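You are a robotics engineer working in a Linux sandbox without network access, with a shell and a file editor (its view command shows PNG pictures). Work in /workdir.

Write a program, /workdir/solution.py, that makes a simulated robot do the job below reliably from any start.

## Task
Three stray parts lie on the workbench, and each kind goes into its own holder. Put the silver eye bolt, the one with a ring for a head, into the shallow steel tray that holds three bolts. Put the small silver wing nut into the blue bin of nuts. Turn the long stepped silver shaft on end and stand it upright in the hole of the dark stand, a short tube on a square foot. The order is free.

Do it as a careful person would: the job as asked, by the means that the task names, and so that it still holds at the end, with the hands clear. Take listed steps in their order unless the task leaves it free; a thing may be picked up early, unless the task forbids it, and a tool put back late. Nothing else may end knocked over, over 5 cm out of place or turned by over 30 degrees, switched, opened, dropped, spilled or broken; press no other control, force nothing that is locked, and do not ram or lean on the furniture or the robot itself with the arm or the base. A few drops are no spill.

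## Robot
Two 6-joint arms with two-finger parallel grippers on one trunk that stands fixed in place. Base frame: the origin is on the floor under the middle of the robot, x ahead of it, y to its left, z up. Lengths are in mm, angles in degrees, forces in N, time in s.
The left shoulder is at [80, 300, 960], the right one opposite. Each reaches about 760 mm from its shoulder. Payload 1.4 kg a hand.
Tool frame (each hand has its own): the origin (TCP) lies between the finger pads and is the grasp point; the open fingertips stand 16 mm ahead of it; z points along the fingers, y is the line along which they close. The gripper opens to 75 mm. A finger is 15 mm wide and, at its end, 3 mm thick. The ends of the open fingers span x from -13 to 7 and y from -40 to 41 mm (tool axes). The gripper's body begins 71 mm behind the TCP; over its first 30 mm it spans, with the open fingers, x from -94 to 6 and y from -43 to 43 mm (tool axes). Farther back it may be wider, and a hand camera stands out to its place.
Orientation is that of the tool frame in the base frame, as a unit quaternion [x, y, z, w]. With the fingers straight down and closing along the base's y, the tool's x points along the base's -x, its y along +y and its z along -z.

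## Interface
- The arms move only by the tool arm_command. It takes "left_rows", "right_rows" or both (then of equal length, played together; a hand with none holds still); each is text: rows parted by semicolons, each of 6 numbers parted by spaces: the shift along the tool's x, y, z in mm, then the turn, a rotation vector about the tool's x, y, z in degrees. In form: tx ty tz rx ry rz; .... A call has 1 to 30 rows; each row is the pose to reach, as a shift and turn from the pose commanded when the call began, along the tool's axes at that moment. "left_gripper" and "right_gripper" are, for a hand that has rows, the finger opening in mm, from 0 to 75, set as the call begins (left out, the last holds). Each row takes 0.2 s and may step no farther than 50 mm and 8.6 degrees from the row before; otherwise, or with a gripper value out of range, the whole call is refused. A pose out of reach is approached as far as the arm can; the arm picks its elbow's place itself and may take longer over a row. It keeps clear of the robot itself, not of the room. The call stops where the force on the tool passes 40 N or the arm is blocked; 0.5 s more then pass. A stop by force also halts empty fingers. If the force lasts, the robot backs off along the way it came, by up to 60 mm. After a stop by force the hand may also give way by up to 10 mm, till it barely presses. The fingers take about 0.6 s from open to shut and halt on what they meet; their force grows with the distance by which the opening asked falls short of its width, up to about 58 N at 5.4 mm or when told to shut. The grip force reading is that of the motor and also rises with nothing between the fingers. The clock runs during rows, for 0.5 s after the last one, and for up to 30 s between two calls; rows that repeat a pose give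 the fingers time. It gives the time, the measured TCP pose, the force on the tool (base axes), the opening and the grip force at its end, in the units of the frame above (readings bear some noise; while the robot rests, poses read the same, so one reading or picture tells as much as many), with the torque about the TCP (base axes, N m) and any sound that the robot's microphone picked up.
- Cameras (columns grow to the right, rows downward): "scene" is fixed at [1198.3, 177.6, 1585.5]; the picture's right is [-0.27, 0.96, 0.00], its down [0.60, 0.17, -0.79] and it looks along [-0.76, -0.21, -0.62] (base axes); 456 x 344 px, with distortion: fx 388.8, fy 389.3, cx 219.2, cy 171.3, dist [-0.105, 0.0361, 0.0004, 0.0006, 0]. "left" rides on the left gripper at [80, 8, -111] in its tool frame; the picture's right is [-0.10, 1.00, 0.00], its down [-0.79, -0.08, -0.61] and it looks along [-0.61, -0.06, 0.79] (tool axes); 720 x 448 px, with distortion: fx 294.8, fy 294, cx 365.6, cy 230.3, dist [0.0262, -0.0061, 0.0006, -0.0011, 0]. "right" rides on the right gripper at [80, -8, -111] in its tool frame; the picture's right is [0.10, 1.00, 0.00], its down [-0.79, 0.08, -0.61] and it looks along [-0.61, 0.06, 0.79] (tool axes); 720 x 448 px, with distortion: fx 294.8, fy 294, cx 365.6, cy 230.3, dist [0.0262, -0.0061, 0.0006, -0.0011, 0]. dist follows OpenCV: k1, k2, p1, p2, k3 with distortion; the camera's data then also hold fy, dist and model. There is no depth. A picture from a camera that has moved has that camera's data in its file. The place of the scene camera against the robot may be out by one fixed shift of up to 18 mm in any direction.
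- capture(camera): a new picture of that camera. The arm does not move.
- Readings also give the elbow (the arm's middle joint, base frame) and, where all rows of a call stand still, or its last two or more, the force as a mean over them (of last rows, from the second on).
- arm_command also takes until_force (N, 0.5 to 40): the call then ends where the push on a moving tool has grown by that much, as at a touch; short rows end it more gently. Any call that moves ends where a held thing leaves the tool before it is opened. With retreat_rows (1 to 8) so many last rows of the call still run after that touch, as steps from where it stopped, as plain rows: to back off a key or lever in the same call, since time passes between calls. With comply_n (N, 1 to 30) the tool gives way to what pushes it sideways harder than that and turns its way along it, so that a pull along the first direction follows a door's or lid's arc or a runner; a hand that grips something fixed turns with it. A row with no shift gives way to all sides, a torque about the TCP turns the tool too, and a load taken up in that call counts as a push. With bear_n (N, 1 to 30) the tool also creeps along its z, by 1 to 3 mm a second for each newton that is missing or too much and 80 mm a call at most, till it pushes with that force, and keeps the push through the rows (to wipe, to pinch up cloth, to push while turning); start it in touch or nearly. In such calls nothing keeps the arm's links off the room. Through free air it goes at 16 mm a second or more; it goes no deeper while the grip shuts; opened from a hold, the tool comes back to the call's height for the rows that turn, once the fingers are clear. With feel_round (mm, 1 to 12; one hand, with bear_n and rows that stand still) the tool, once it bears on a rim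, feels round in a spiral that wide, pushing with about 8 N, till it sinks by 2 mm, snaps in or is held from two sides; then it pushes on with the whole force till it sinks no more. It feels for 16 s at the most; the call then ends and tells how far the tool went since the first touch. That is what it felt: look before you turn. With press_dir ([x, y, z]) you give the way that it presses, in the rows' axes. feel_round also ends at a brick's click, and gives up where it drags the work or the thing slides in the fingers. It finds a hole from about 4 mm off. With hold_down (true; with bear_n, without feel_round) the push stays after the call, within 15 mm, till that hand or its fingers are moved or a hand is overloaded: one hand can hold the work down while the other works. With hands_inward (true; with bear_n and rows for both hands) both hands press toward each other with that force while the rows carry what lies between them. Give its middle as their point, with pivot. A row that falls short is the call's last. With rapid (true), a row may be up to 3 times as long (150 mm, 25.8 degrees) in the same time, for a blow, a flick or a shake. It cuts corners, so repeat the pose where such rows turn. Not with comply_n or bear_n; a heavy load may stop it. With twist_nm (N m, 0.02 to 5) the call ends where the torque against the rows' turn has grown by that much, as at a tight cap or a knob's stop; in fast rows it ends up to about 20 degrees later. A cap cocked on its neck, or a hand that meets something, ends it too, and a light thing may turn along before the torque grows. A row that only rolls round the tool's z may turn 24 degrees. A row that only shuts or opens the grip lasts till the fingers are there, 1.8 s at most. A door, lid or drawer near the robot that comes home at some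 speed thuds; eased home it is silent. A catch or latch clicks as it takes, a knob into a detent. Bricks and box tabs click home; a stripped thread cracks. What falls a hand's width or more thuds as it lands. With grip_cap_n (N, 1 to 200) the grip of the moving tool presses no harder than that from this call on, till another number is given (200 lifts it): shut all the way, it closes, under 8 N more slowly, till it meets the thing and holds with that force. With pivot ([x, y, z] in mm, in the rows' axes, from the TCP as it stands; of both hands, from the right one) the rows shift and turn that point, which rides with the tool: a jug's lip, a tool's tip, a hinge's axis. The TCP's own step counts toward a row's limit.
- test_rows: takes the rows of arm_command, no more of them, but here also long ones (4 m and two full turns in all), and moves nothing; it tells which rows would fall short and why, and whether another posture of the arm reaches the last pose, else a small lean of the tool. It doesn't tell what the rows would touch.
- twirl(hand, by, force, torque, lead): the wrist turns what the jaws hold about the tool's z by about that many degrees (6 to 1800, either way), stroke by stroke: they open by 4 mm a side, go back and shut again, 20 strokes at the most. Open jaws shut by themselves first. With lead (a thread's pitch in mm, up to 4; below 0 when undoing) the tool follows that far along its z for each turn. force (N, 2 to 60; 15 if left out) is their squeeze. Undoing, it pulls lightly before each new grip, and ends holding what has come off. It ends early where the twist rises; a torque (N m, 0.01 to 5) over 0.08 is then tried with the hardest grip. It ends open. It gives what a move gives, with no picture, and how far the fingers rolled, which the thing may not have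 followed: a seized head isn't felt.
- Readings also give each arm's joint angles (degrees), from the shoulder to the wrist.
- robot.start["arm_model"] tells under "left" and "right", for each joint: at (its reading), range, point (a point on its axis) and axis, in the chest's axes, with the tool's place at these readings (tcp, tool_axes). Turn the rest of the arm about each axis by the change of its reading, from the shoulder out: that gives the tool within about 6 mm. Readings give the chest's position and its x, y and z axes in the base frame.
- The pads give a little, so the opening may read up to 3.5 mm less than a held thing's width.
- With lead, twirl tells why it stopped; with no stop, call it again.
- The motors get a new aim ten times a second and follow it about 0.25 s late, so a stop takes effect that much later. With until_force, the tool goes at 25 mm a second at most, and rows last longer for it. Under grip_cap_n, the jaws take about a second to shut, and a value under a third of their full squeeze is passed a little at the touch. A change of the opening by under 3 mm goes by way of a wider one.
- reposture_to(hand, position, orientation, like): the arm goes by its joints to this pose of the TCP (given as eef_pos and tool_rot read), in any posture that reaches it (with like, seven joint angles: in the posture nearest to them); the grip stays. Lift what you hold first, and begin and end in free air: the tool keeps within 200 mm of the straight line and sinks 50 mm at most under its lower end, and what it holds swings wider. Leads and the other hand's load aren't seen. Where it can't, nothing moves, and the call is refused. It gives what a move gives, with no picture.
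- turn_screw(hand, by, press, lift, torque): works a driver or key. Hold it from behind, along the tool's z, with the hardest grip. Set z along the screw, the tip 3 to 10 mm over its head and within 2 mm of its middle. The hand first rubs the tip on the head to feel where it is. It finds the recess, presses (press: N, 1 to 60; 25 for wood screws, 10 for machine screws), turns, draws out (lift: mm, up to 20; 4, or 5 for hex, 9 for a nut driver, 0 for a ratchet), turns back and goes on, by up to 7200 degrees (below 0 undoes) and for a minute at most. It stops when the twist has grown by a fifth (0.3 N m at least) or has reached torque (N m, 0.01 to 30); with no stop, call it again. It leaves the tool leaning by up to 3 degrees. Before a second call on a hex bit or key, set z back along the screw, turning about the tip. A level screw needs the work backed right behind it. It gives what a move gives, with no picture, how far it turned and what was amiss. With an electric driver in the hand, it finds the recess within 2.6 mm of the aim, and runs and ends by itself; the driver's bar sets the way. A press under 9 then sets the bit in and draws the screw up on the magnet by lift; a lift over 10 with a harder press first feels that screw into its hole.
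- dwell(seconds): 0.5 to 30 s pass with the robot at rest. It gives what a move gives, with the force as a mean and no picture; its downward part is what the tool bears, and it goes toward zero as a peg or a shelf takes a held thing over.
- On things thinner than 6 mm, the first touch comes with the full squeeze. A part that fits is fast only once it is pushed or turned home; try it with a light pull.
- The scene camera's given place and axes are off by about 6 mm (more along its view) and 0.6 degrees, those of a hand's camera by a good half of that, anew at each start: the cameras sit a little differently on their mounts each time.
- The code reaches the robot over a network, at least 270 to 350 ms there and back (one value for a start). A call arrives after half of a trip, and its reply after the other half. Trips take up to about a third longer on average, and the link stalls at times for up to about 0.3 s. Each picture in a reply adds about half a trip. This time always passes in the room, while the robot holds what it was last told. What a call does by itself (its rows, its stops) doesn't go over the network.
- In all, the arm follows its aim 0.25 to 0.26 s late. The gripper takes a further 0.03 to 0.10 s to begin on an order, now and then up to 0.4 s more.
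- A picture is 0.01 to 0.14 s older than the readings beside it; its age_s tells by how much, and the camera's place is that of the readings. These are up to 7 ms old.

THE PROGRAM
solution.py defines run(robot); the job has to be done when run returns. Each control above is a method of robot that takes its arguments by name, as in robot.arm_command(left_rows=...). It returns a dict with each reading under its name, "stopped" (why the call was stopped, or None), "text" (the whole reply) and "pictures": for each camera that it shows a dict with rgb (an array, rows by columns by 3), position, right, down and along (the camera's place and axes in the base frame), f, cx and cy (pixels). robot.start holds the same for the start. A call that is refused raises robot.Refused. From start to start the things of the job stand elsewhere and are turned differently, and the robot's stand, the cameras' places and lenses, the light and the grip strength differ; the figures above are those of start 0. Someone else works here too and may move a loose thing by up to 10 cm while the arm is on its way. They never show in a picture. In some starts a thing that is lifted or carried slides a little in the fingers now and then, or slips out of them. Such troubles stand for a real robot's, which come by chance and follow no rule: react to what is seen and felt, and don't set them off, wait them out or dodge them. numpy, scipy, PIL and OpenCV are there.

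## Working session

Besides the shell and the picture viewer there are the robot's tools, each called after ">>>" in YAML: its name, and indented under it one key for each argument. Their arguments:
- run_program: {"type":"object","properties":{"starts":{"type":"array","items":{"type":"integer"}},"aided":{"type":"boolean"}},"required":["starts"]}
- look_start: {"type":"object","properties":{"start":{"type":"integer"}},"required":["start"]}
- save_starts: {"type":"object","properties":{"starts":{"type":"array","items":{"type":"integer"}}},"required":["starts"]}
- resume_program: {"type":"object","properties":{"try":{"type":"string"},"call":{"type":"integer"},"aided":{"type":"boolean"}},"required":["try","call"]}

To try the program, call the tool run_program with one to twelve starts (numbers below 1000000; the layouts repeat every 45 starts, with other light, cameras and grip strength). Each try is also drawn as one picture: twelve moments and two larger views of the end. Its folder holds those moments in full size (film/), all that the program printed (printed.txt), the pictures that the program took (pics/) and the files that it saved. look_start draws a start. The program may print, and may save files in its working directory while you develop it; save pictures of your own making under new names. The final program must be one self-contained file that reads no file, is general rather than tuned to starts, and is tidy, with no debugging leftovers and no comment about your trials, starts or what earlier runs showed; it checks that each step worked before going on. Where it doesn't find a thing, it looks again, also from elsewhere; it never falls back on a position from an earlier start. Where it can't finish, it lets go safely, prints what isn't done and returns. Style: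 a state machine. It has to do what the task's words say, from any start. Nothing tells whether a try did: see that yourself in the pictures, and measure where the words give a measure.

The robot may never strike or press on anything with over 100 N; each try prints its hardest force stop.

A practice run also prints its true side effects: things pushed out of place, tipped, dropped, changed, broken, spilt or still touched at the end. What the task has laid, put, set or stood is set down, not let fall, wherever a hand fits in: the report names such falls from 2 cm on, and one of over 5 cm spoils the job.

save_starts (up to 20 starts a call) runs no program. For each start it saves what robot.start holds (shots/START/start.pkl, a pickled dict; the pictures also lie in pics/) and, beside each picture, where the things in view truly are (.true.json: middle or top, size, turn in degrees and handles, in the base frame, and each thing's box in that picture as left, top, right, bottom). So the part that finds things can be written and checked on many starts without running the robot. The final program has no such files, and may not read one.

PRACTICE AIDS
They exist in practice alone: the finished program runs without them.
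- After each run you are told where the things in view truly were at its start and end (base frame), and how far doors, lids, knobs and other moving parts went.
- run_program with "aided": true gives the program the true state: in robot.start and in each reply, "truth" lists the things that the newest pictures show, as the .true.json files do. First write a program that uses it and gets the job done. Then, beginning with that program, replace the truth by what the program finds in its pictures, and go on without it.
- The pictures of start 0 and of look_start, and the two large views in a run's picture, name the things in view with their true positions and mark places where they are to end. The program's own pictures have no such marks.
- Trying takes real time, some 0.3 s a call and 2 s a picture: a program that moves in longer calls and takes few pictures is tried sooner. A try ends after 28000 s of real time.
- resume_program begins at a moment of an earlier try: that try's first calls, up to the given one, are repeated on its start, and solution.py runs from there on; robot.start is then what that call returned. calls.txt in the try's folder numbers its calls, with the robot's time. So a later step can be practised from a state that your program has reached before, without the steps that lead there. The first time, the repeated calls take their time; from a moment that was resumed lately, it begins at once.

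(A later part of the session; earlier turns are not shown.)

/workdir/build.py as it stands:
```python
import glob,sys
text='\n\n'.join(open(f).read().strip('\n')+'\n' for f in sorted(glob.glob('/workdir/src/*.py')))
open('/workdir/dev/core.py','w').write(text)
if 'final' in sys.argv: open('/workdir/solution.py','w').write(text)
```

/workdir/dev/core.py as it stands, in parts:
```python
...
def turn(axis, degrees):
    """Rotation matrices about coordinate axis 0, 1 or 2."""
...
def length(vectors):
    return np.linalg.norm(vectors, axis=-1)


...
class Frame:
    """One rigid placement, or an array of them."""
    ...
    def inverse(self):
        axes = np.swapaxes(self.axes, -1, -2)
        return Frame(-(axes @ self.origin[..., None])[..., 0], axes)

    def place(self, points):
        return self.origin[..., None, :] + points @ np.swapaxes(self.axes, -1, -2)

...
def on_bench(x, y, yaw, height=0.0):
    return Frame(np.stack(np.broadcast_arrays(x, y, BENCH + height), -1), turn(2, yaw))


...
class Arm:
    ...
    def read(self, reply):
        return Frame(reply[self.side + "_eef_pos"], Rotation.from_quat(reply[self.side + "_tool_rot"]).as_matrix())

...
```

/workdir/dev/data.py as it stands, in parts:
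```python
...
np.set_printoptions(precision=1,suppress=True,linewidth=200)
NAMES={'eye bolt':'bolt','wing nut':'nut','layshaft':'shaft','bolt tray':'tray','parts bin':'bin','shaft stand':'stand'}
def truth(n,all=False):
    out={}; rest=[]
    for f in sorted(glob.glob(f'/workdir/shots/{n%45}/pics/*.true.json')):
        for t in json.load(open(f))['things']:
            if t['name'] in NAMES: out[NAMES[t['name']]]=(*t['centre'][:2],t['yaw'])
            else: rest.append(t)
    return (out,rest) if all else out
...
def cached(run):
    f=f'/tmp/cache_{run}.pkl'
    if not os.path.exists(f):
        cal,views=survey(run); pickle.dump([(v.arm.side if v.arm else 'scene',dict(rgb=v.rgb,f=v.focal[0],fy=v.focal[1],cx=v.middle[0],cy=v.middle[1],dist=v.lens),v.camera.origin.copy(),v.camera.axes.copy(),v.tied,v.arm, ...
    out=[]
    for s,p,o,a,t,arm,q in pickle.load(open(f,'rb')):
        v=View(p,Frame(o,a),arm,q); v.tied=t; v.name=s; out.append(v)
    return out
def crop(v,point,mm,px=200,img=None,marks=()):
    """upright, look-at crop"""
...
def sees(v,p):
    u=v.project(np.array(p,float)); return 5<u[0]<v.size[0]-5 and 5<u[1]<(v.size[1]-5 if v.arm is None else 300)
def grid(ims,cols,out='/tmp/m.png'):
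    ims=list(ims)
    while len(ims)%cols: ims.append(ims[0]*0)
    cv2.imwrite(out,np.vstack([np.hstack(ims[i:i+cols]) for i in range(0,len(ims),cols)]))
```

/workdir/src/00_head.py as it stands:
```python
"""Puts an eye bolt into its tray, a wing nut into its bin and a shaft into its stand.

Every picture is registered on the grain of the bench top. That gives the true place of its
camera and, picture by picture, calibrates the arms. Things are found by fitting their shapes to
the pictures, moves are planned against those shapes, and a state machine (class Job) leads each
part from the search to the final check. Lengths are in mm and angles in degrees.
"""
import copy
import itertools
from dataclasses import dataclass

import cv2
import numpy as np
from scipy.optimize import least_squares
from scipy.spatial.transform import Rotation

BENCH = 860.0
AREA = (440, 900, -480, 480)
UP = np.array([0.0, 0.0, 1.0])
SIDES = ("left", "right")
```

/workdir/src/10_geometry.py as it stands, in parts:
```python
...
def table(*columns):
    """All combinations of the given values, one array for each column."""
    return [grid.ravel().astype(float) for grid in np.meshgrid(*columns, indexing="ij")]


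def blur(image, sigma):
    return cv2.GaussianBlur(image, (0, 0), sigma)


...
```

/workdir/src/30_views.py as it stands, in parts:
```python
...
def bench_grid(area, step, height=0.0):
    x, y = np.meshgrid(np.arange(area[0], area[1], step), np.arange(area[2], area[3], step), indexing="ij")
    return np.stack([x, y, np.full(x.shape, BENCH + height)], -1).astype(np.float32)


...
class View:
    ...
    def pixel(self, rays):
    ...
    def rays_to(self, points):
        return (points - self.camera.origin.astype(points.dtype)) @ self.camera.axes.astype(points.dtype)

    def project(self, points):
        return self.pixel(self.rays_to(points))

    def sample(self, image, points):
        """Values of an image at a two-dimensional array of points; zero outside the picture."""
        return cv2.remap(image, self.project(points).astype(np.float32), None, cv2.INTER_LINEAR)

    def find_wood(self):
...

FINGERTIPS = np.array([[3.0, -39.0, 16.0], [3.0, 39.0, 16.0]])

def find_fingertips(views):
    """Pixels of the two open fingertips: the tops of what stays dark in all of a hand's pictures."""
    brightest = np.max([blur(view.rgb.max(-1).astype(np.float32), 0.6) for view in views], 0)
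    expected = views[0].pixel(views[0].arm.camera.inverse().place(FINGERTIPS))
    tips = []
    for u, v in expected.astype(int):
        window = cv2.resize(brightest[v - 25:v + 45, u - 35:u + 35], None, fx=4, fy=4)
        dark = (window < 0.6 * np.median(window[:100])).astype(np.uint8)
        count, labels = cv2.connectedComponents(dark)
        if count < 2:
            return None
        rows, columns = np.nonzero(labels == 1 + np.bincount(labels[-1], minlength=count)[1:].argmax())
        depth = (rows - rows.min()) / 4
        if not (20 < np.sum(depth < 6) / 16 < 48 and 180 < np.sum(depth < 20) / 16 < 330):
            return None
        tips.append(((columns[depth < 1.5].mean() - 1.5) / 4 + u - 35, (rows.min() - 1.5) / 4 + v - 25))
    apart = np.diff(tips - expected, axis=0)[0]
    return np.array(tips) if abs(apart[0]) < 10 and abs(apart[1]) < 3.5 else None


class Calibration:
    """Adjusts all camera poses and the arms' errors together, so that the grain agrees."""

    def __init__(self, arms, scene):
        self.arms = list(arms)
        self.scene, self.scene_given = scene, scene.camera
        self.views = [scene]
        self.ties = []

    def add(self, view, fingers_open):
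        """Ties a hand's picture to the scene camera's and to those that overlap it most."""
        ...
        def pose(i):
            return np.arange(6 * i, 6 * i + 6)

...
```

View /tmp/m.png

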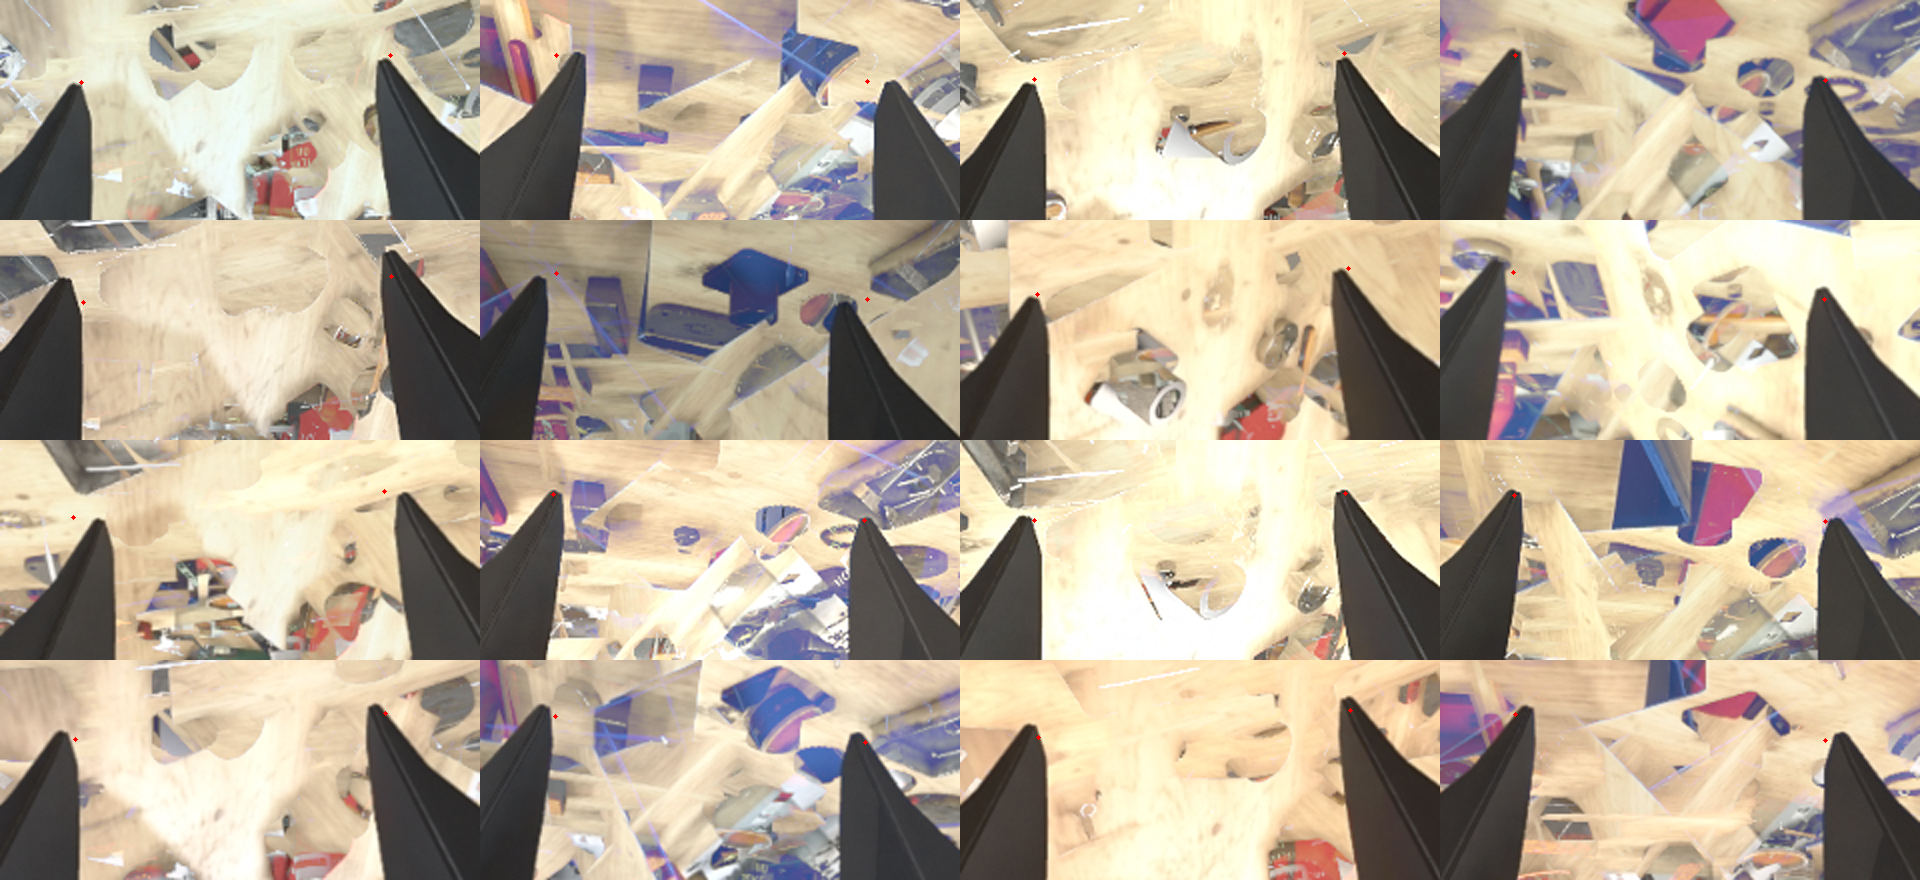

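```bash
cd /workdir; python - <<'E'
import re
s=open('src/30_views.py').read()
old=s[s.index("        dark = (window < 0.6"):s.index("class Calibration")]
new='''        dark = (window < 1.3 * np.percentile(window, 12) + 22).astype(np.uint8)
        count, labels = cv2.connectedComponents(cv2.morphologyEx(dark, cv2.MORPH_OPEN, np.ones((7, 7), np.uint8)))
        if not labels[-1].any():
            return None
        rows, columns = np.nonzero(labels == 1 + np.bincount(labels[-1])[1:].argmax())
        depth = (rows - rows.min()) / 4
        if not (20 < np.sum(depth < 6) / 16 < 55 and 170 < np.sum(depth < 20) / 16 < 330):
            return None
        tips.append(((columns[depth < 1.5].mean() - 1.5) / 4 + u - 35, (rows.min() - 1.5) / 4 + v - 25))
    apart = np.diff(tips - expected, axis=0)[0]
    return np.array(tips) if abs(apart[0]) < 10 and abs(apart[1]) < 3.5 else None


'''
open('src/30_views.py','w').write(s.replace(old,new))
E
python build.py; cat > /tmp/a.py <<'E'
from data import *
D=[]
for n in range(8):
    V=cached(f'008_start{n}')
    for own in (V[1:5],V[5:9]):
        e=own[0].pixel(own[0].arm.camera.inverse().place(FINGERTIPS))
        r=[find_fingertips(own[:k]) for k in (1,2,3,4)]
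        print(n,[None if t is None else (t-e).ravel() for t in r])
        if r[-1] is not None: D.append((r[-1]-e).ravel())
print(np.mean(D,0),np.std(D,0))
ims=[]
for n in (0,2,4,5,6):
    V=cached(f'008_start{n}'); T=truth(n)
    for v in V[:9]:
        p=(*T['nut'][:2],868)
        if sees(v,p): ims.append(crop(v,p,70,190))
grid(ims,9)
E
dev/py /tmp/a.py
```

```text
0 [array([-3.2,  2. , -2.4,  1.4]), array([-3.2,  2. , -2.8,  2.2]), array([-3.2,  1.5, -2.8,  2.2]), array([-3.3,  1.5, -2.8,  2.2])]
0 [None, array([10.3, -1. , 12.4,  0.6]), array([10.3, -1.3, 12.4,  0.6]), array([10.4, -1.3, 12.4,  0.6])]
1 [array([-3. ,  2.9,  0.2,  2.1]), array([-3. ,  2.9,  0.3,  1.6]), array([-3. ,  2.7,  0.3,  2.9]), array([-3. ,  2.4,  0.3,  2.9])]
1 [None, array([-1. , -1.8, -3. , -1.5]), array([-1. , -2.3, -3. , -1.5]), array([-1. , -2.3, -3. , -1.5])]
2 [None, None, array([-10.3, -11.7,  -0.4, -12.2]), array([-10.1, -11.9,  -0.3, -12.2])]
2 [None, array([ -9.4,   1.9, -10.1,   0.5]), array([ -9.4,   1.7, -11.3,   1. ]), array([ -9.4,   1.7, -11.7,   1.2])]
3 [None, array([-3. ,  2.3, -3.7,  0.8]), array([-3. ,  2.3, -3.7,  1.3]), array([-3. ,  2. , -3.8,  1.3])]
3 [array([-8.3, -6.8, -0.6, -5.4]), array([-9.3, -6.3, -0.2, -5.4]), array([-9.4, -7. , -0.5, -5.1]), array([-9.4, -7.3, -0.7, -4.6])]
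4 [None, array([13.8,  2. , 10.4,  1.3]), array([12.5,  1.8, 10.4,  1.3]), array([12.4,  1.8, 10.5,  1.3])]
4 [None, array([ 0.1, -0.9,  0.6, -1.7]), array([ 0.1, -1.2,  0.6, -1.7]), array([ 0.1, -1.4,  0.6, -1.4])]
5 [array([-5.5, -0.9, -1. , -1.5]), array([-5.5, -1.2, -1.1, -0.7]), array([-5.5, -1.4, -1. , -1. ]), array([-5.5, -1.7, -1.1, -1. ])]
5 [array([-1.1, -1.8,  5.2, -2.2]), array([-1.1, -2.1,  5.8, -1.7]), array([-1.1, -2.1,  5.4, -1.7]), array([-1.1, -2.3,  5.2, -1.2])]
6 [array([-6.9, -3. , -5. , -4.2]), array([-6.9, -3.3, -4.9, -3.2]), array([-6.9, -3.3, -4.8, -3.4]), array([-7. , -3.3, -5. , -3.4])]
6 [array([-6.7, -5. , -3.8, -5.8]), array([-6.7, -5.2, -4.2, -4. ]), array([-6.8, -5.2, -4.2, -4. ]), array([-6.5, -5. , -4.2, -4. ])]
7 [None, None, array([-4.4, -5.2, -0.7, -5.8]), array([-4.4, -5.5, -0.7, -5.8])]
7 [array([ 5.1, -3.1,  7.9, -4.1]), array([ 5. , -3.3,  8. , -3.4]), array([ 5.1, -3.6,  8. , -3.4]), array([ 5.2, -3.3,  8. , -3.4])]
[-2.2 -2.2  0.2 -1.8] [6.4 3.8 5.9 3.7]
```

View /tmp/m.png

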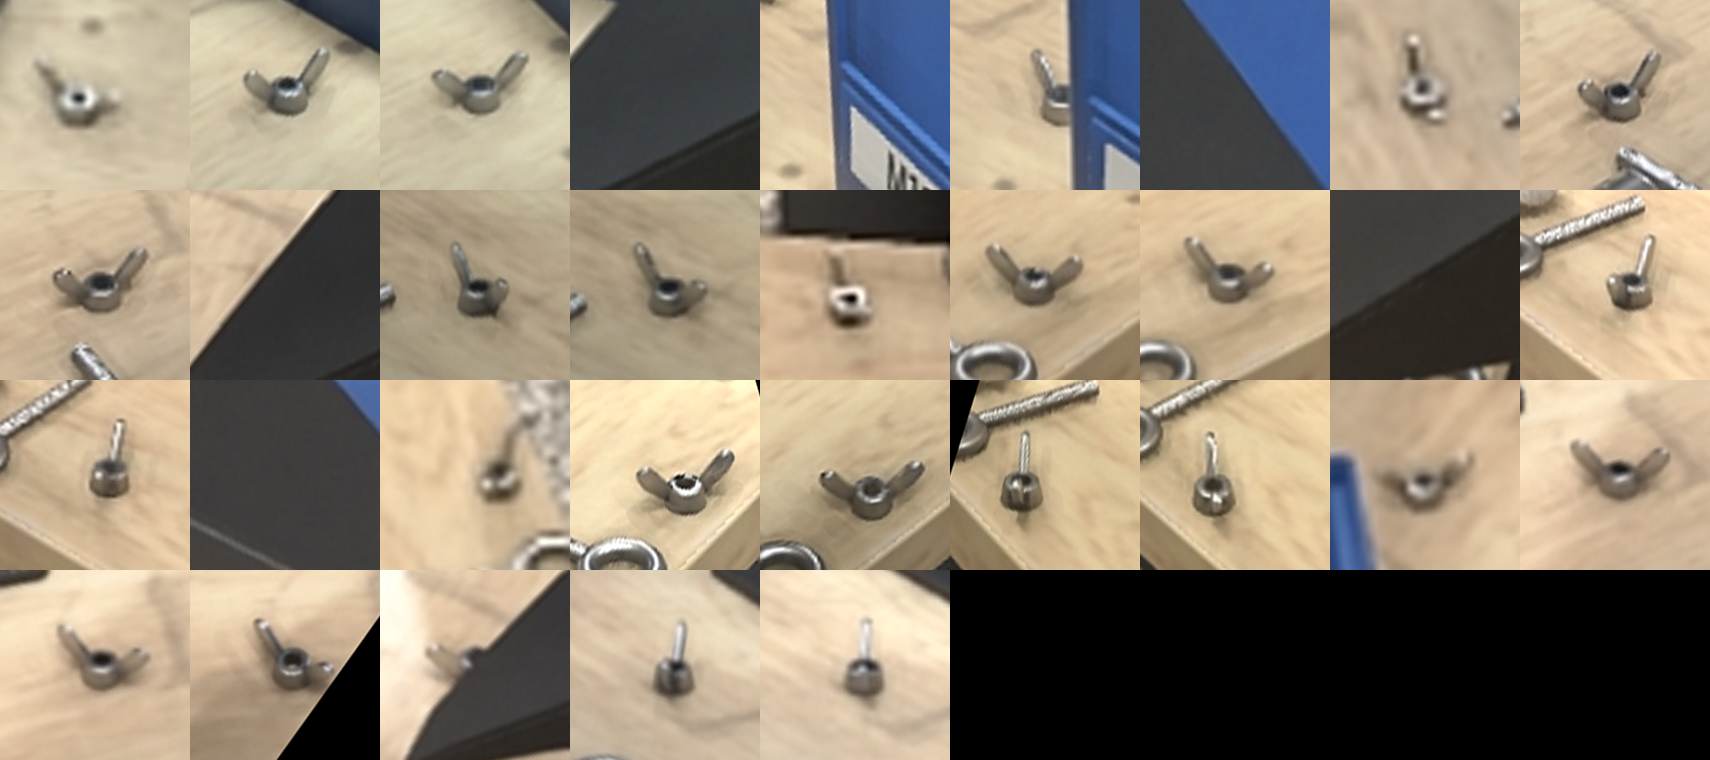

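```bash
cd /workdir; sed -i 's/FINGERTIPS = np.array(\[\[3.0, -39.0, 16.0\], \[3.0, 39.0, 16.0\]\])/FINGERTIPS = np.array([[3.7, -39.6, 16.0], [3.7, 39.6, 16.0]])/' src/30_views.py
cat > src/25_shapes.py <<'E'
# ---------------------------------------------------------------- shapes

def block(low, high):
    """A box between two corners, as a solid: its frame, half sizes and corner radius."""
    return Frame(np.add(low, high) / 2), np.subtract(high, low) / 2, 0.0


def drum(start, end, radius):
    """A cylinder whose axis lies in the plane y = 0, as a solid."""
    along = np.subtract(end, start)
    frame = Frame(np.add(start, end) / 2, turn(1, np.degrees(np.arctan2(along[0], along[2]))))
    return frame, np.array([radius, radius, length(along) / 2]), radius


def wire(corners, radius=0.0, step=6.0):
    """Outline points along a line through the corners: place, direction and radius of each."""
    corners = np.asarray(corners, float)
    run = np.r_[0, np.cumsum(length(np.diff(corners, axis=0)))]
    stops = np.linspace(0, run[-1], max(2, round(run[-1] / step)) + 1)
    points = np.stack([np.interp(stops, run, column) for column in corners.T], -1)
    along = np.diff(points, axis=0)
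    rows = np.c_[points[:-1] + along / 2, along / length(along)[:, None], np.full(len(along), radius)]
    return np.vstack([rows, rows * (1, 1, 1, -1, -1, -1, 1)]) if radius else rows


def oval(middle, first, second):
    angle = np.linspace(0, 2 * np.pi, 49)[:, None]
    return middle + np.cos(angle) * first + np.sin(angle) * second


def level_ring(x, z, radius):
    return oval((x, 0, z), (radius, 0, 0), (0, radius, 0))


def rectangle(x, y, z):
    return [(x, y, z), (-x, y, z), (-x, -y, z), (x, -y, z), (x, y, z)]


def open_box(x, y, height, wall, front):
    return [block((-x, -y, 0), (x, y, wall)), block((-x, -y, 0), (x, wall - y, front)),
            block((-x, y - wall, 0), (x, y, height)), block((-x, -y, 0), (wall - x, y, height)),
            block((x - wall, -y, 0), (x, y, height))]


@dataclass(eq=False)
class Shape:
    """A thing in its own frame, whose origin lies on the bench when the thing rests there."""
    name: str
    solids: list
    outline: np.ndarray
    colour: str
    period: int
    levels: tuple
    centre: tuple = (0, 0, 0)
    weight: float = 0.0

    @property
    def reach(self):
        return length(self.outline[:, :3]).max() + self.outline[:, 6].max()

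    def distance(self, points):
        """Signed distance of points, given in the shape's frame, from its solids."""
        nearest = np.inf
        for frame, half, radius in self.solids:
            beyond = abs((points - frame.origin) @ frame.axes) - half
            a, b, c = beyond[..., 0] + radius, beyond[..., 1] + radius, beyond[..., 2]
            flat = np.hypot(np.maximum(a, 0), np.maximum(b, 0)) + np.minimum(np.maximum(a, b), 0) - radius
            gap = np.hypot(np.maximum(flat, 0), np.maximum(c, 0)) + np.minimum(np.maximum(flat, c), 0)
            nearest = np.minimum(nearest, gap)
        return nearest

    def hides(self, points, eye):
        """Whether the solids stand between each point and the eye, all in the shape's frame."""
        hidden = np.zeros(points.shape[:-1], bool)
        for frame, half, radius in self.solids:
            inner = half - np.minimum(half / 2, 1) - (0.2 * radius, 0.2 * radius, 0)
            start, ray = (points - frame.origin) @ frame.axes, (eye - points) @ frame.axes + 1e-9
            enter, leave = (-np.sign(ray) * inner - start) / ray, (np.sign(ray) * inner - start) / ray
            hidden |= np.maximum(enter.max(-1), 0) < np.minimum(leave.min(-1), 1)
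        return hidden

    def toppled(self, frame):
        """The same thing at rest in another way."""
        outline = np.c_[frame.place(self.outline[:, :3]), self.outline[:, 3:6] @ frame.axes.T, self.outline[:, 6]]
        solids = [(frame @ own, half, radius) for own, half, radius in self.solids]
        return Shape(self.name, solids, outline, self.colour, 360, self.levels, frame.place(np.array([self.centre]))[0])


SHAFT_STEPS = ((95, 40, 12.5), (40, -30, 16), (-30, -68, 14), (-68, -95, 12.5))
SHAFT = Shape(
    "shaft", [drum((a, 0, 16), (b, 0, 16), r) for a, b, r in SHAFT_STEPS],
    np.vstack([wire([(a, 0, 16), (b, 0, 16)], r, 8) for a, b, r in SHAFT_STEPS]
              + [wire(oval((x, 0, 16), (0, r, 0), (0, 0, r)), step=5)
                 for x, r in ((95, 12.5), (40, 16), (-30, 16), (-68, 14), (-95, 12.5))]),
    "steel", 360, (16,), (-3, 0, 16), 8.3)
BOLT = Shape(
    "eye bolt", [drum((-26.5, 0, 0), (-26.5, 0, 8), 16), drum((-12, 0, 4), (42.5, 0, 4), 4)],
    np.vstack([wire(level_ring(-26.5, 4, 12.2), 3.7, 4), wire([(-9, 0, 4), (42.5, 0, 4)], 3.9, 4),
               wire(oval((42.5, 0, 4), (0, 3.5, 0), (0, 0, 3.5)), step=2)]),
    "steel", 360, (4,), (-7.5, 0, 4))
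NUT = Shape(
    "wing nut", [drum((0, 0, 0), (0, 0, 10), 6.3), drum((5, 0, 6), (17.5, 0, 18), 2.5), drum((-5, 0, 6), (-17.5, 0, 18), 2.5)],
    np.vstack([wire([(0, 0, 1), (0, 0, 8)], 6, 2), wire(level_ring(0, 0, 6.5), step=2), wire(level_ring(0, 10, 3), step=2)]
              + [wire(oval((11.5 * s, 0, 12), (6.5 * s, 0, 6), (-2.2 * s, 0, 2.4))[np.r_[32:49, :17]], 1, 2) for s in (1, -1)]),
    "steel", 180, (5,), (0, 0, 7))
TRAY = Shape(
    "tray", open_box(75, 50, 28, 2, 28),
    np.vstack([wire(rectangle(75, 50, z), step=8) for z in (0, 28)] + [wire(rectangle(73, 48, 2), step=12)]),
    "steel", 180, (1,))
BIN = Shape(
    "bin", open_box(75, 117.5, 125, 4, 68),
    np.vstack([wire(rectangle(75, 117.5, 0), step=14), wire([(-75, -117.5, 68), (75, -117.5, 68)], step=8),
               wire([(-75, -117.5, 0), (-75, -117.5, 125), (-75, 117.5, 125), (75, 117.5, 125), (75, -117.5, 125),
                     (75, -117.5, 0)], step=10)] + [wire([(x, 117.5, 0), (x, 117.5, 125)], step=10) for x in (-75, 75)]),
    "blue", 360, (2,))
STAND = Shape(
    "stand", [block((-40, -40, 0), (40, 40, 8)), drum((0, 0, 0), (0, 0, 48), 24)],
    np.vstack([wire(rectangle(40, 40, z)) for z in (0, 8)] + [wire([(0, 0, 8), (0, 0, 48)], 24, 4)]
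              + [wire(level_ring(0, 48, r), step=4) for r in (24, 14)]),
    "dark", 90, (4, 40))
E
python build.py; cat >> dev/data.py <<'E'
def contour(shape,pose,v):
    eye=pose.inverse().place(v.camera.origin[None])[0]; o=shape.outline
    n=np.cross(o[:,3:6],o[:,:3]-eye); n/=length(n)[:,None]; p=o[:,:3]+n*o[:,6:]
    return pose.place(p[~shape.hides(p,eye)])
E
cat > /tmp/a.py <<'E'
from data import *
ims=[]
for n,key,shape,mm,vs in ((0,'bin',BIN,340,(2,6,7)),(5,'bin',BIN,340,(5,6)),(0,'tray',TRAY,200,(1,2,3,4)),(4,'tray',TRAY,200,(3,)),(0,'stand',STAND,130,(1,3)),(4,'stand',STAND,130,(3,6,7)),(0,'shaft',SHAFT,220,(1,3)),(4,'shaft',SHAFT,220,(2,)),(0,'bolt',BOLT,110,(3,)),(5,'nut',NUT,50,(2,))):
    V=cached(f'008_start{n}'); T=truth(n); pose=on_bench(*T[key])
    for i in vs:
        ims.append(crop(V[i],pose.origin+(0,0,{'bin':60,'stand':24}.get(key,10)),mm,380,marks=[(contour(shape,pose,V[i]),(0,0,255))]))
grid(ims,5)
E
dev/py /tmp/a.py
```

```text
(no output)
```

View /tmp/m.png

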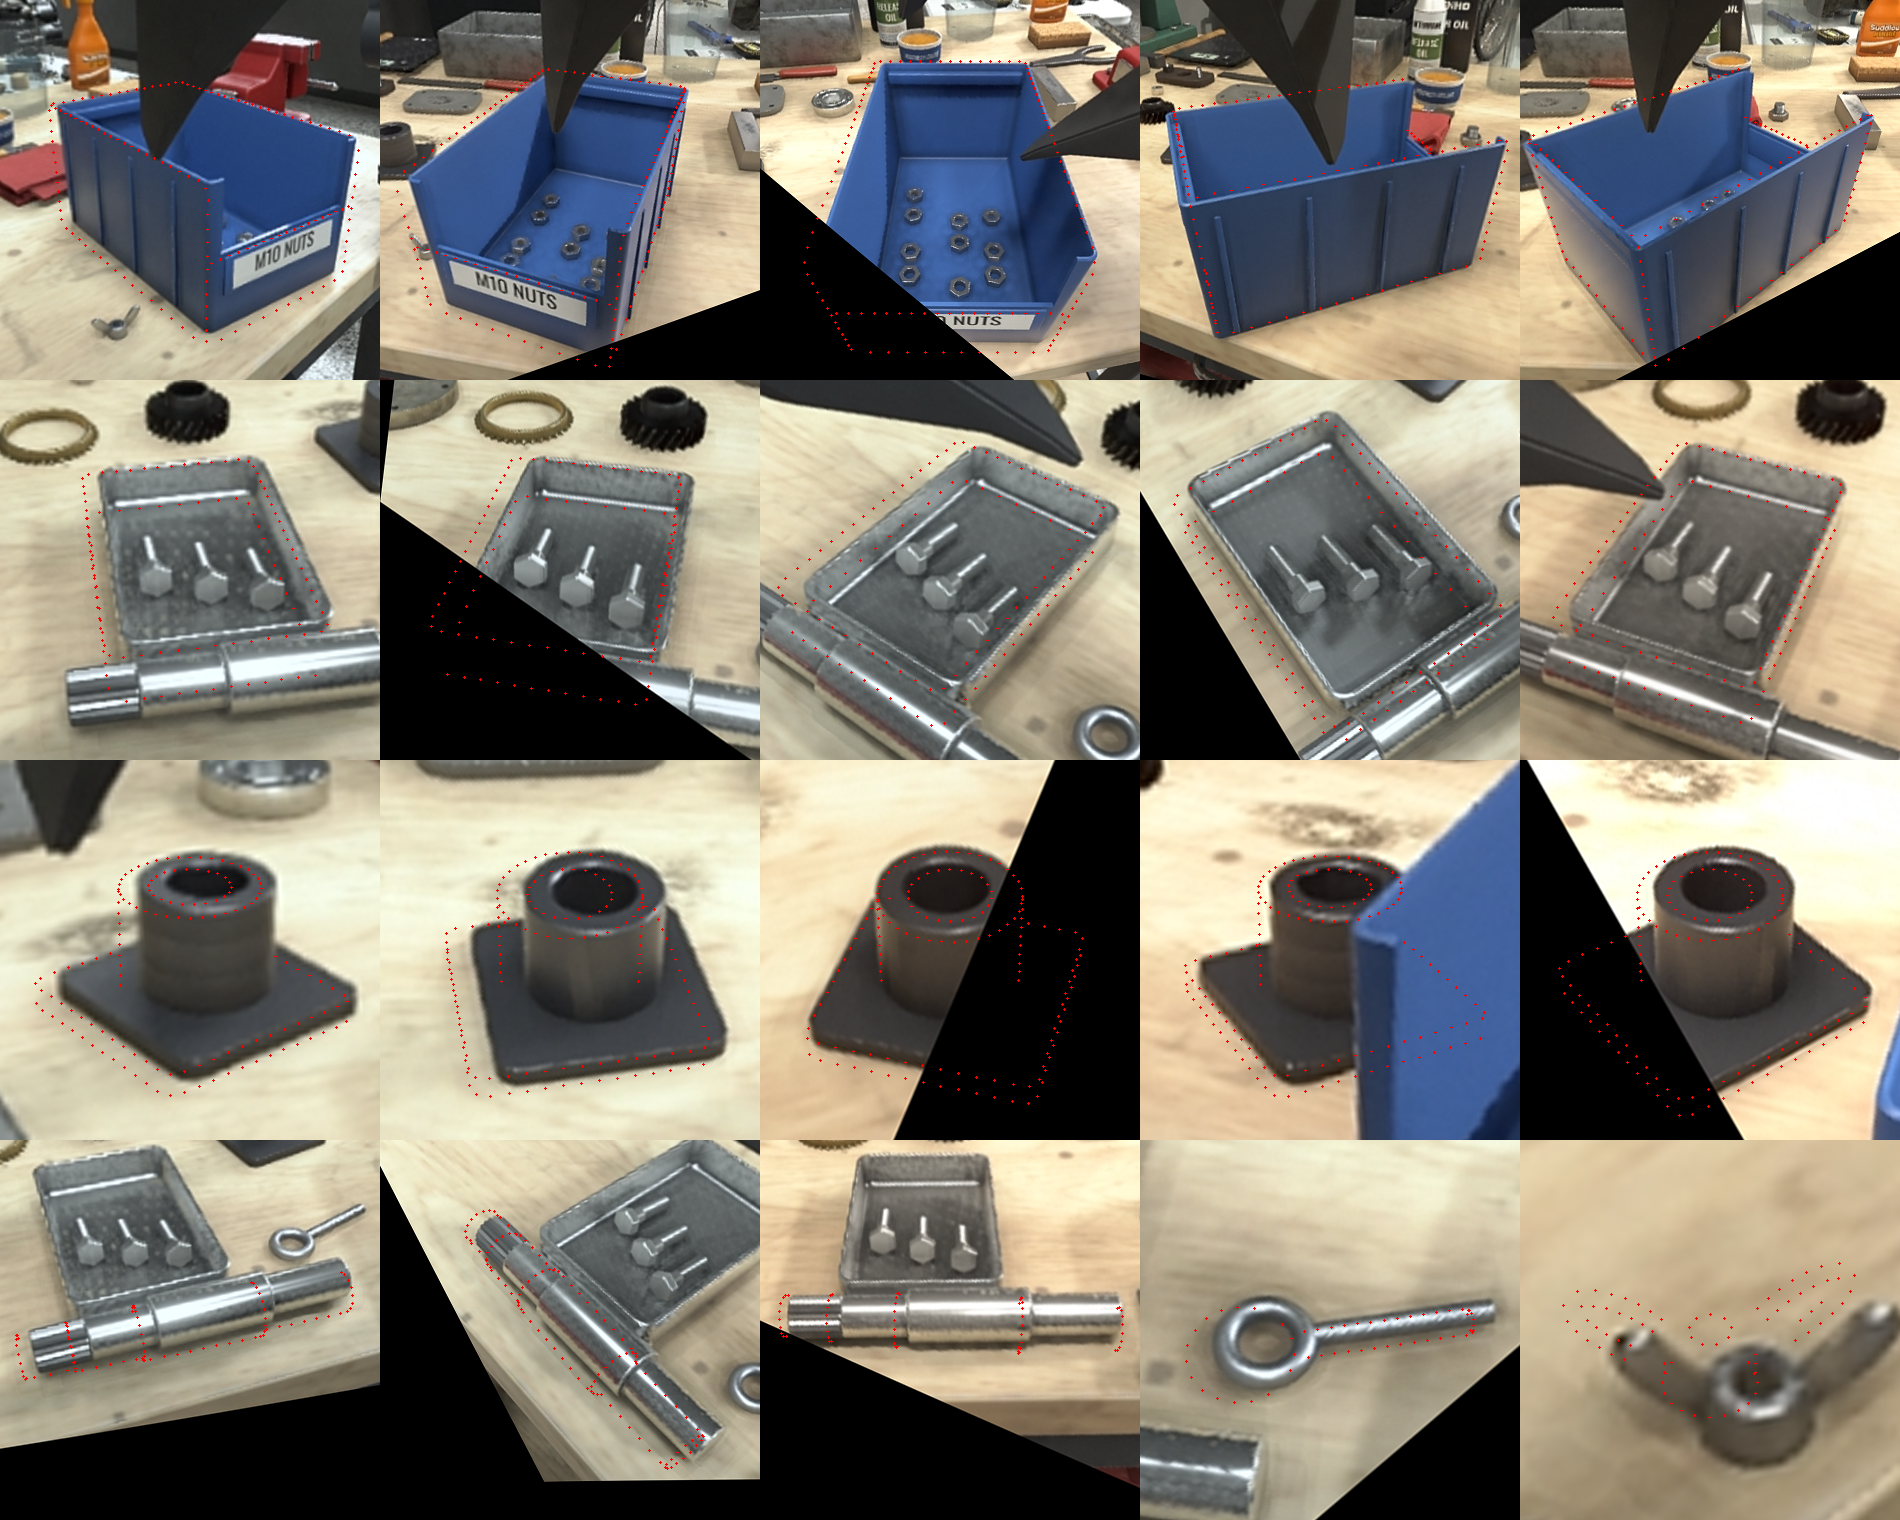

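```bash
cd /workdir; cat >> src/10_geometry.py <<'E'


def evolve(cost, tries, spread, rounds, keep=12, brood=25):
    """Minimises cost by varying the best of the tries less and less; gives the best and its cost."""
    random = np.random.default_rng(len(tries))
    costs = cost(tries)
    for shrink in 0.65 ** np.arange(rounds):
        best = np.argsort(costs)[:keep]
        young = np.repeat(tries[best], brood, 0)
        young = young + random.standard_normal(young.shape) * spread * shrink * random.uniform(0.2, 1.2, (len(young), 1))
        tries, costs = np.vstack([tries[best], young]), np.r_[costs[best], cost(young)]
    return tries[costs.argmin()], costs.min()
E
sed -i 's/^from dataclasses import dataclass/from dataclasses import dataclass\nfrom functools import lru_cache/' src/00_head.py
cat > src/40_things.py <<'E'
# ---------------------------------------------------------------- finding things

SEARCHED = (430, 920, -500, 420)
BLURS = (3.5, 1.6, 0.7)


@dataclass(eq=False)
class Thing:
    shape: Shape
    pose: Frame
    match: float = 0.0

    @property
    def centre(self):
        return self.pose.place(np.array([self.shape.centre], float))[..., 0, :]

    def distance(self, points):
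        return self.shape.distance((points - self.pose.origin) @ self.pose.axes)

    def hides(self, points, eye):
        return self.shape.hides(*((place - self.pose.origin) @ self.pose.axes for place in (points, eye)))


@lru_cache(maxsize=10)
def materials(view):
    """For each pixel: how unlike the bench it is, and how like each colour of the things."""
    colour = np.log(blur(view.rgb.astype(np.float32), 0.7) + 8)
    tone = np.dstack([colour.mean(-1), colour[..., 0] - colour[..., 2], np.ones_like(view.wood)])
    known = cv2.resize(tone * view.wood[..., None], None, fx=0.25, fy=0.25, interpolation=cv2.INTER_AREA)
    bench = cv2.resize(blur(known, 2) + 0.02 * blur(known, 10) + 1e-3 * known.mean((0, 1)) + 1e-9, tuple(view.size))
    darker, cooler = (bench[..., i] / bench[..., 2] - tone[..., i] for i in (0, 1))
    glare = cv2.morphologyEx((view.rgb.min(-1) > 215).astype(np.uint8), cv2.MORPH_OPEN, np.ones((7, 7), np.uint8))
    strange = np.clip(np.hypot(darker / 0.4, cooler / 0.2) * 1.5 - 0.5, 0, 1) * (1 - glare)
    blue = np.clip((-tone[..., 1] - 0.25) / 0.2, 0, 1)
    grey = (1 - blue) * np.clip((0.2 + cooler) / 0.15, 0, 1)
    images = {"strange": strange, "blue": blue, "steel": grey * np.clip((1.9 - darker) / 0.5, 0, 1),
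              "dark": grey * np.clip((darker - 0.5) / 0.3, 0, 1)}
    return {name: (1 + 254 * image).astype(np.uint8) for name, image in images.items()}


@lru_cache(maxsize=10)
def edge_fields(view):
    """The picture's edges as unit vectors of twice their normal's angle, for each of BLURS."""
    colour = np.log(blur(view.rgb.astype(np.float32), 0.7) + 12)
    tone = np.dstack([colour.mean(-1), colour[..., 0] - colour[..., 2]])
    across, down = cv2.Sobel(tone, -1, 1, 0, scale=1 / 8), cv2.Sobel(tone, -1, 0, 1, scale=1 / 8)
    field = np.dstack([(across ** 2 - down ** 2).sum(-1), (2 * across * down).sum(-1)])
    field /= cv2.dilate(length(field), np.ones((3, 3), np.uint8))[..., None] + 0.04 ** 2
    return [(np.tanh(blur(field, sigma) * max(1, 0.7 * sigma)) * 127).astype(np.int8) for sigma in BLURS]


def contour(thing, view):
    """The points of a thing's outline that a view can see, in its frame, and their normals in the picture."""
    eye = (view.camera.origin - thing.pose.origin) @ thing.pose.axes
    places, along, radius = np.split(thing.shape.outline, [3, 6], 1)
    normal = np.cross(along, places - eye)
    points = places + normal / length(normal)[:, None] * radius
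    shown = ~thing.shape.hides(points, eye)
    step = view.project(thing.pose.place(points + along)[shown]) - view.project(thing.pose.place(points[shown]))
    angle = 2 * np.arctan2(step[:, 0], -step[:, 1])
    return points[shown], np.stack([np.cos(angle), np.sin(angle)], -1) * length(step)[:, None]


def slide(pose, change):
    """A pose moved in the plane of the bench by x, y and yaw."""
    return Frame(pose.origin + change * (1, 1, 0), turn(2, change[..., 2]) @ pose.axes)


def fit(thing, views, stages=(0, 1, 2), move=slide, size=6.0):
    """Moves a thing till its outline lies on the edges in the views; match tells how well it does in the best."""
    views = [view for view in views if view.shows(thing.centre, -thing.shape.reach / 2)]
    if not views:
        return Thing(thing.shape, thing.pose)
    for stage in stages:
        probes = move(thing.pose, np.vstack([np.zeros(3), np.eye(3)]))
        terms = []
        for view in views:
            points, normals = contour(thing, view)
            pixels = view.project(probes.place(points)).astype(np.float32).reshape(4, -1)
            field = edge_fields(view)[stage].astype(np.float32)
            terms.append((field, pixels[0], pixels[1:] - pixels[0], normals.ravel().astype(np.float32) / 127))

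        def responses(changes):
            return np.array([
                cv2.remap(field, (start + changes.astype(np.float32) @ slope).reshape(len(changes), -1, 2), None,
                          cv2.INTER_LINEAR).reshape(len(changes), -1) @ normals for field, start, slope, normals in terms])

        spread = size / 2.5 ** stage * np.array([1, 1, 80 / max(thing.shape.reach, 30)])
        tries = np.stack(table(*[(-1, -0.5, 0, 0.5, 1)] * 3), -1) * spread
        change = evolve(lambda changes: -responses(changes).sum(0), tries, spread / 2, 3, 4, 15)[0]
        each = responses(change[None])[:, 0] / [length(term[3].reshape(-1, 2)).sum() * 127 for term in terms]
        thing = Thing(thing.shape, move(thing.pose, change), float(np.sort(each)[-2:].mean()))
    return thing


def candidates(shape, views, others, area, count=10):
    """Places where the views leave room for a thing: none sees wood through it, but some do around it."""
    step = 3.0 if shape.reach > 60 else 2.0
    reach = np.arange(-int(shape.reach / step) - 5, int(shape.reach / step) + 6) * step
    yaws = np.arange(0, shape.period, np.clip(600 / shape.reach, 6, 20))
    points = bench_grid(area, step)
    score = np.zeros((len(yaws),) + points.shape[:2], np.float32)
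    for level in shape.levels:
        points[..., 2] = BENCH + level
        strange, colour = (np.array([view.sample(materials(view)[name], points, cv2.BORDER_CONSTANT) for view in views])
                           for name in ("strange", shape.colour))
        solid = np.where(strange.any(0), (strange - 1).min(0), 128).astype(np.float32) / 255
        free = np.ones_like(solid)
        for other in others:
            free *= other.distance(points - (0, 0, level - 1)) > 0
        body, around = solid * colour.max(0) / 255 * free, solid * free
        for sheet, yaw in zip(score, yaws):
            x, y = np.meshgrid(reach, reach, indexing="ij")
            gap = shape.distance(np.stack([x, y, np.full_like(x, level)], -1) @ turn(2, yaw))
            inside, band = gap <= 0, (gap > 2) & (gap < 9)
            sheet += cv2.filter2D(body, -1, inside / inside.sum()) - cv2.filter2D(around, -1, band / band.sum())
    found = []
    for _ in range(count):
        k, i, j = np.unravel_index(score.argmax(), score.shape)
        if score[k, i, j] < 0.15 * len(shape.levels):
            break
        found.append(Thing(shape, on_bench(*points[i, j, :2], yaws[k]), score[k, i, j]))
        alike = abs((yaws - yaws[k] + shape.period / 2) % shape.period - shape.period / 2) < 25
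        near = int(max(8, shape.reach / 5) / step)
        score[alike, max(i - near, 0):i + near + 1, max(j - near, 0):j + near + 1] = 0
    return found


def find(shapes, views, others=(), area=SEARCHED):
    """The best match for a thing anywhere in an area of the bench, or None."""
    found = [fit(thing, views, (0, 1)) for shape in shapes for thing in candidates(shape, views, others, area)]
    found = [fit(thing, views, (1, 2)) for thing in sorted(found, key=lambda thing: -thing.match)[:3]]
    return sorted(found, key=lambda thing: -thing.match)
E
python - <<'E'
s=open('/workdir/src/30_views.py').read()
s=s.replace('''    def sample(self, image, points):
        """Values of an image at a two-dimensional array of points; zero outside the picture."""
        return cv2.remap(image, self.project(points).astype(np.float32), None, cv2.INTER_LINEAR)
''','''    def shows(self, points, margin=0.0):
        """Whether points lie in the picture, by at least a margin in mm."""
        rays = self.rays_to(points)
        pixels = self.pixel(rays)
        room = np.minimum(pixels, self.size - pixels).min(-1) * rays[..., 2] / self.focal[0]
        return (rays[..., 2] > 0) & (room > margin)

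    def sample(self, image, points):
        """Values of an image at a two-dimensional array of points; zero outside the picture."""
        return cv2.remap(image, self.project(points).astype(np.float32), None, cv2.INTER_LINEAR)
''')
open('/workdir/src/30_views.py','w').write(s)
s=open('/workdir/src/40_things.py').read()
s=s.replace("view.sample(materials(view)[name], points, cv2.BORDER_CONSTANT)","view.sample(materials(view)[name], points)")
open('/workdir/src/40_things.py','w').write(s)
E
python build.py; rm /tmp/cache_*; cat > /tmp/f.py <<'E'
from data import *
SH=dict(bin=BIN,stand=STAND,shaft=SHAFT,tray=TRAY,bolt=BOLT,nut=NUT)
def err(t,T):
    p=t.shape.period; return np.r_[t.pose.origin[:2]-T[:2],(t.pose.yaw-T[2]+p/2)%p-p/2]
for run in sys.argv[1:]:
    n=int(run.split('start')[1]); V=cached(run)[1:10]; T=truth(n); others=[]
    for k,s in SH.items():
        t=time.time(); C=candidates(s,V,others,SEARCHED); t1=time.time(); F=find([s],V,others); t2=time.time()
        rank=[i for i,c in enumerate(C) if length(err(c,T[k])[:2])<18 and abs(err(c,T[k])[2])<25]
        wrong=[f.match for f in F if length(f.pose.origin-F[0].pose.origin)>10 or abs(err(f,T[k])[2]-err(F[0],T[k])[2])>20]
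        print(n,f'{k:6s}','rank',rank[:1],'%.2f'%C[rank[0]].match if rank else '',err(F[0],T[k]),'match %.2f'%F[0].match,'next',np.round(wrong[:1],2).tolist(),'t %.1f'%(t2-t1),flush=True)
        others.append(F[0])
E
dev/py /tmp/f.py 008_start{0,2,4,6} > /tmp/o0 & dev/py /tmp/f.py 008_start{1,3,5,7}; wait; cat /tmp/o0
```

```text
1 bin    rank [0] 0.84 [2.4 4.9 0.1] match 0.37 next [0.27] t 4.8
1 stand  rank [0] 1.71 [-0.2  5.1  0.2] match 0.43 next [] t 1.9
1 shaft  rank [0] 0.48 [0.8 0.9 4.6] match 0.25 next [0.17] t 2.1
1 tray   rank []  [-1.1  3.6  1.3] match 0.33 next [0.27] t 1.4
1 bolt   rank [0] 0.69 [0.4 4.1 0.2] match 0.43 next [0.37] t 1.9
1 nut    rank []  [-58.3 288.5  82.5] match 0.18 next [0.15] t 1.5
3 bin    rank []  [16.4 -1.7 -0. ] match 0.31 next [0.25] t 3.5
3 stand  rank [0] 1.52 [14.6  1.  -0.3] match 0.39 next [] t 1.6
3 shaft  rank []  [-148.5 -606.5   -8.4] match 0.07 next [0.07] t 1.6
3 tray   rank []  [-197.9 -269.9   88.4] match 0.10 next [0.09] t 1.0
3 bolt   rank [0] 0.67 [16.   1.2  0.2] match 0.38 next [0.24] t 1.7
3 nut    rank [8] 0.67 [15.3  0.9  3.4] match 0.25 next [0.17] t 1.7
5 bin    rank [0] 0.78 [-10.3   0.3   0. ] match 0.34 next [0.3] t 4.3
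5 stand  rank [0] 1.51 [-9.9  0.3 -0.3] match 0.43 next [] t 1.7
5 shaft  rank []  [-107.6  220.2  176.7] match 0.09 next [0.06] t 2.1
5 tray   rank []  [-9.2  0.2  0.6] match 0.36 next [] t 1.5
5 bolt   rank [0] 0.64 [-9.1  0.5  0.2] match 0.37 next [0.29] t 2.2
5 nut    rank [8] 0.74 [-10.1   1.1   1.7] match 0.27 next [0.2] t 1.9
7 bin    rank [0] 0.83 [-4.3  3.5  0.3] match 0.35 next [0.26] t 4.7
7 stand  rank [0] 1.58 [-4.7  4.5  0. ] match 0.44 next [] t 2.0
7 shaft  rank []  [ 298.5 -671.4   93.6] match 0.14 next [0.12] t 2.4
7 tray   rank []  [ 188.3 -756.    81.5] match 0.13 next [0.1] t 1.8
7 bolt   rank [0] 0.68 [-4.8  4.1 -0.2] match 0.41 next [0.24] t 2.4
7 nut    rank []  [-77.5 195.1  29.9] match 0.18 next [0.14] t 1.8
0 bin    rank [1] 0.90 [ 6.8 -4.9 -0.4] match 0.31 next [0.25] t 4.7
0 stand  rank [0] 1.82 [ 3.5 -7.6  0.1] match 0.45 next [] t 1.6
0 shaft  rank [4] 0.46 [ 6.7 -8.2  3.3] match 0.24 next [0.16] t 1.9
0 tray   rank []  [ 308.6 -117.4   60.9] match 0.18 next [0.18] t 1.3
0 bolt   rank [0] 0.64 [ 4.6 -5.8 -0.4] match 0.40 next [0.23] t 1.8
0 nut    rank [0] 0.80 [ 2.4 -4.4 -5.4] match 0.25 next [0.17] t 1.6
2 bin    rank [3] 0.64 [-1.6  0.4  0.9] match 0.36 next [0.27] t 3.6
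2 stand  rank [0] 1.78 [-1.9 -3.2  0.1] match 0.43 next [] t 1.4
2 shaft  rank [3] 0.57 [ 0.1 -5.7  4. ] match 0.25 next [0.14] t 1.7
2 tray   rank [8] 0.50 [-0.  -3.3  0.1] match 0.34 next [0.21] t 1.5
2 bolt   rank [0] 0.72 [-0.8 -1.9 -1.5] match 0.37 next [0.31] t 2.1
2 nut    rank [6] 0.70 [-1.2 -2.9 -1.5] match 0.24 next [0.22] t 1.8
4 bin    rank [0] 0.86 [12.   0.8 -0.3] match 0.31 next [0.24] t 3.9
4 stand  rank [0] 1.55 [ 5.2 -1.5 -0.5] match 0.40 next [] t 2.3
4 shaft  rank [0] 0.53 [ 6.  -4.4  4.3] match 0.23 next [0.15] t 2.4
4 tray   rank [1] 0.49 [ 5.3 -2.   0.8] match 0.36 next [0.27] t 1.9
4 bolt   rank [0] 0.63 [ 5.8 -2.1 -0. ] match 0.41 next [0.26] t 2.0
4 nut    rank [2] 0.79 [ 5.2 -1.4 -1.6] match 0.27 next [0.09] t 1.9
6 bin    rank [1] 0.85 [ 1.9 -2.3  0.3] match 0.34 next [0.31] t 4.5
6 stand  rank [0] 1.82 [ 0.7 -3.   0. ] match 0.44 next [] t 1.8
6 shaft  rank [0] 0.48 [ 1.8 -6.1  4. ] match 0.27 next [0.18] t 2.6
6 tray   rank [6] 0.54 [-2.8 -3.5 -0. ] match 0.39 next [0.24] t 1.8
6 bolt   rank [0] 0.84 [ 1.7 -2.5 -0.6] match 0.43 next [0.24] t 2.3
6 nut    rank [1] 0.78 [-0.1 -1.8 -5.4] match 0.25 next [] t 1.5
```

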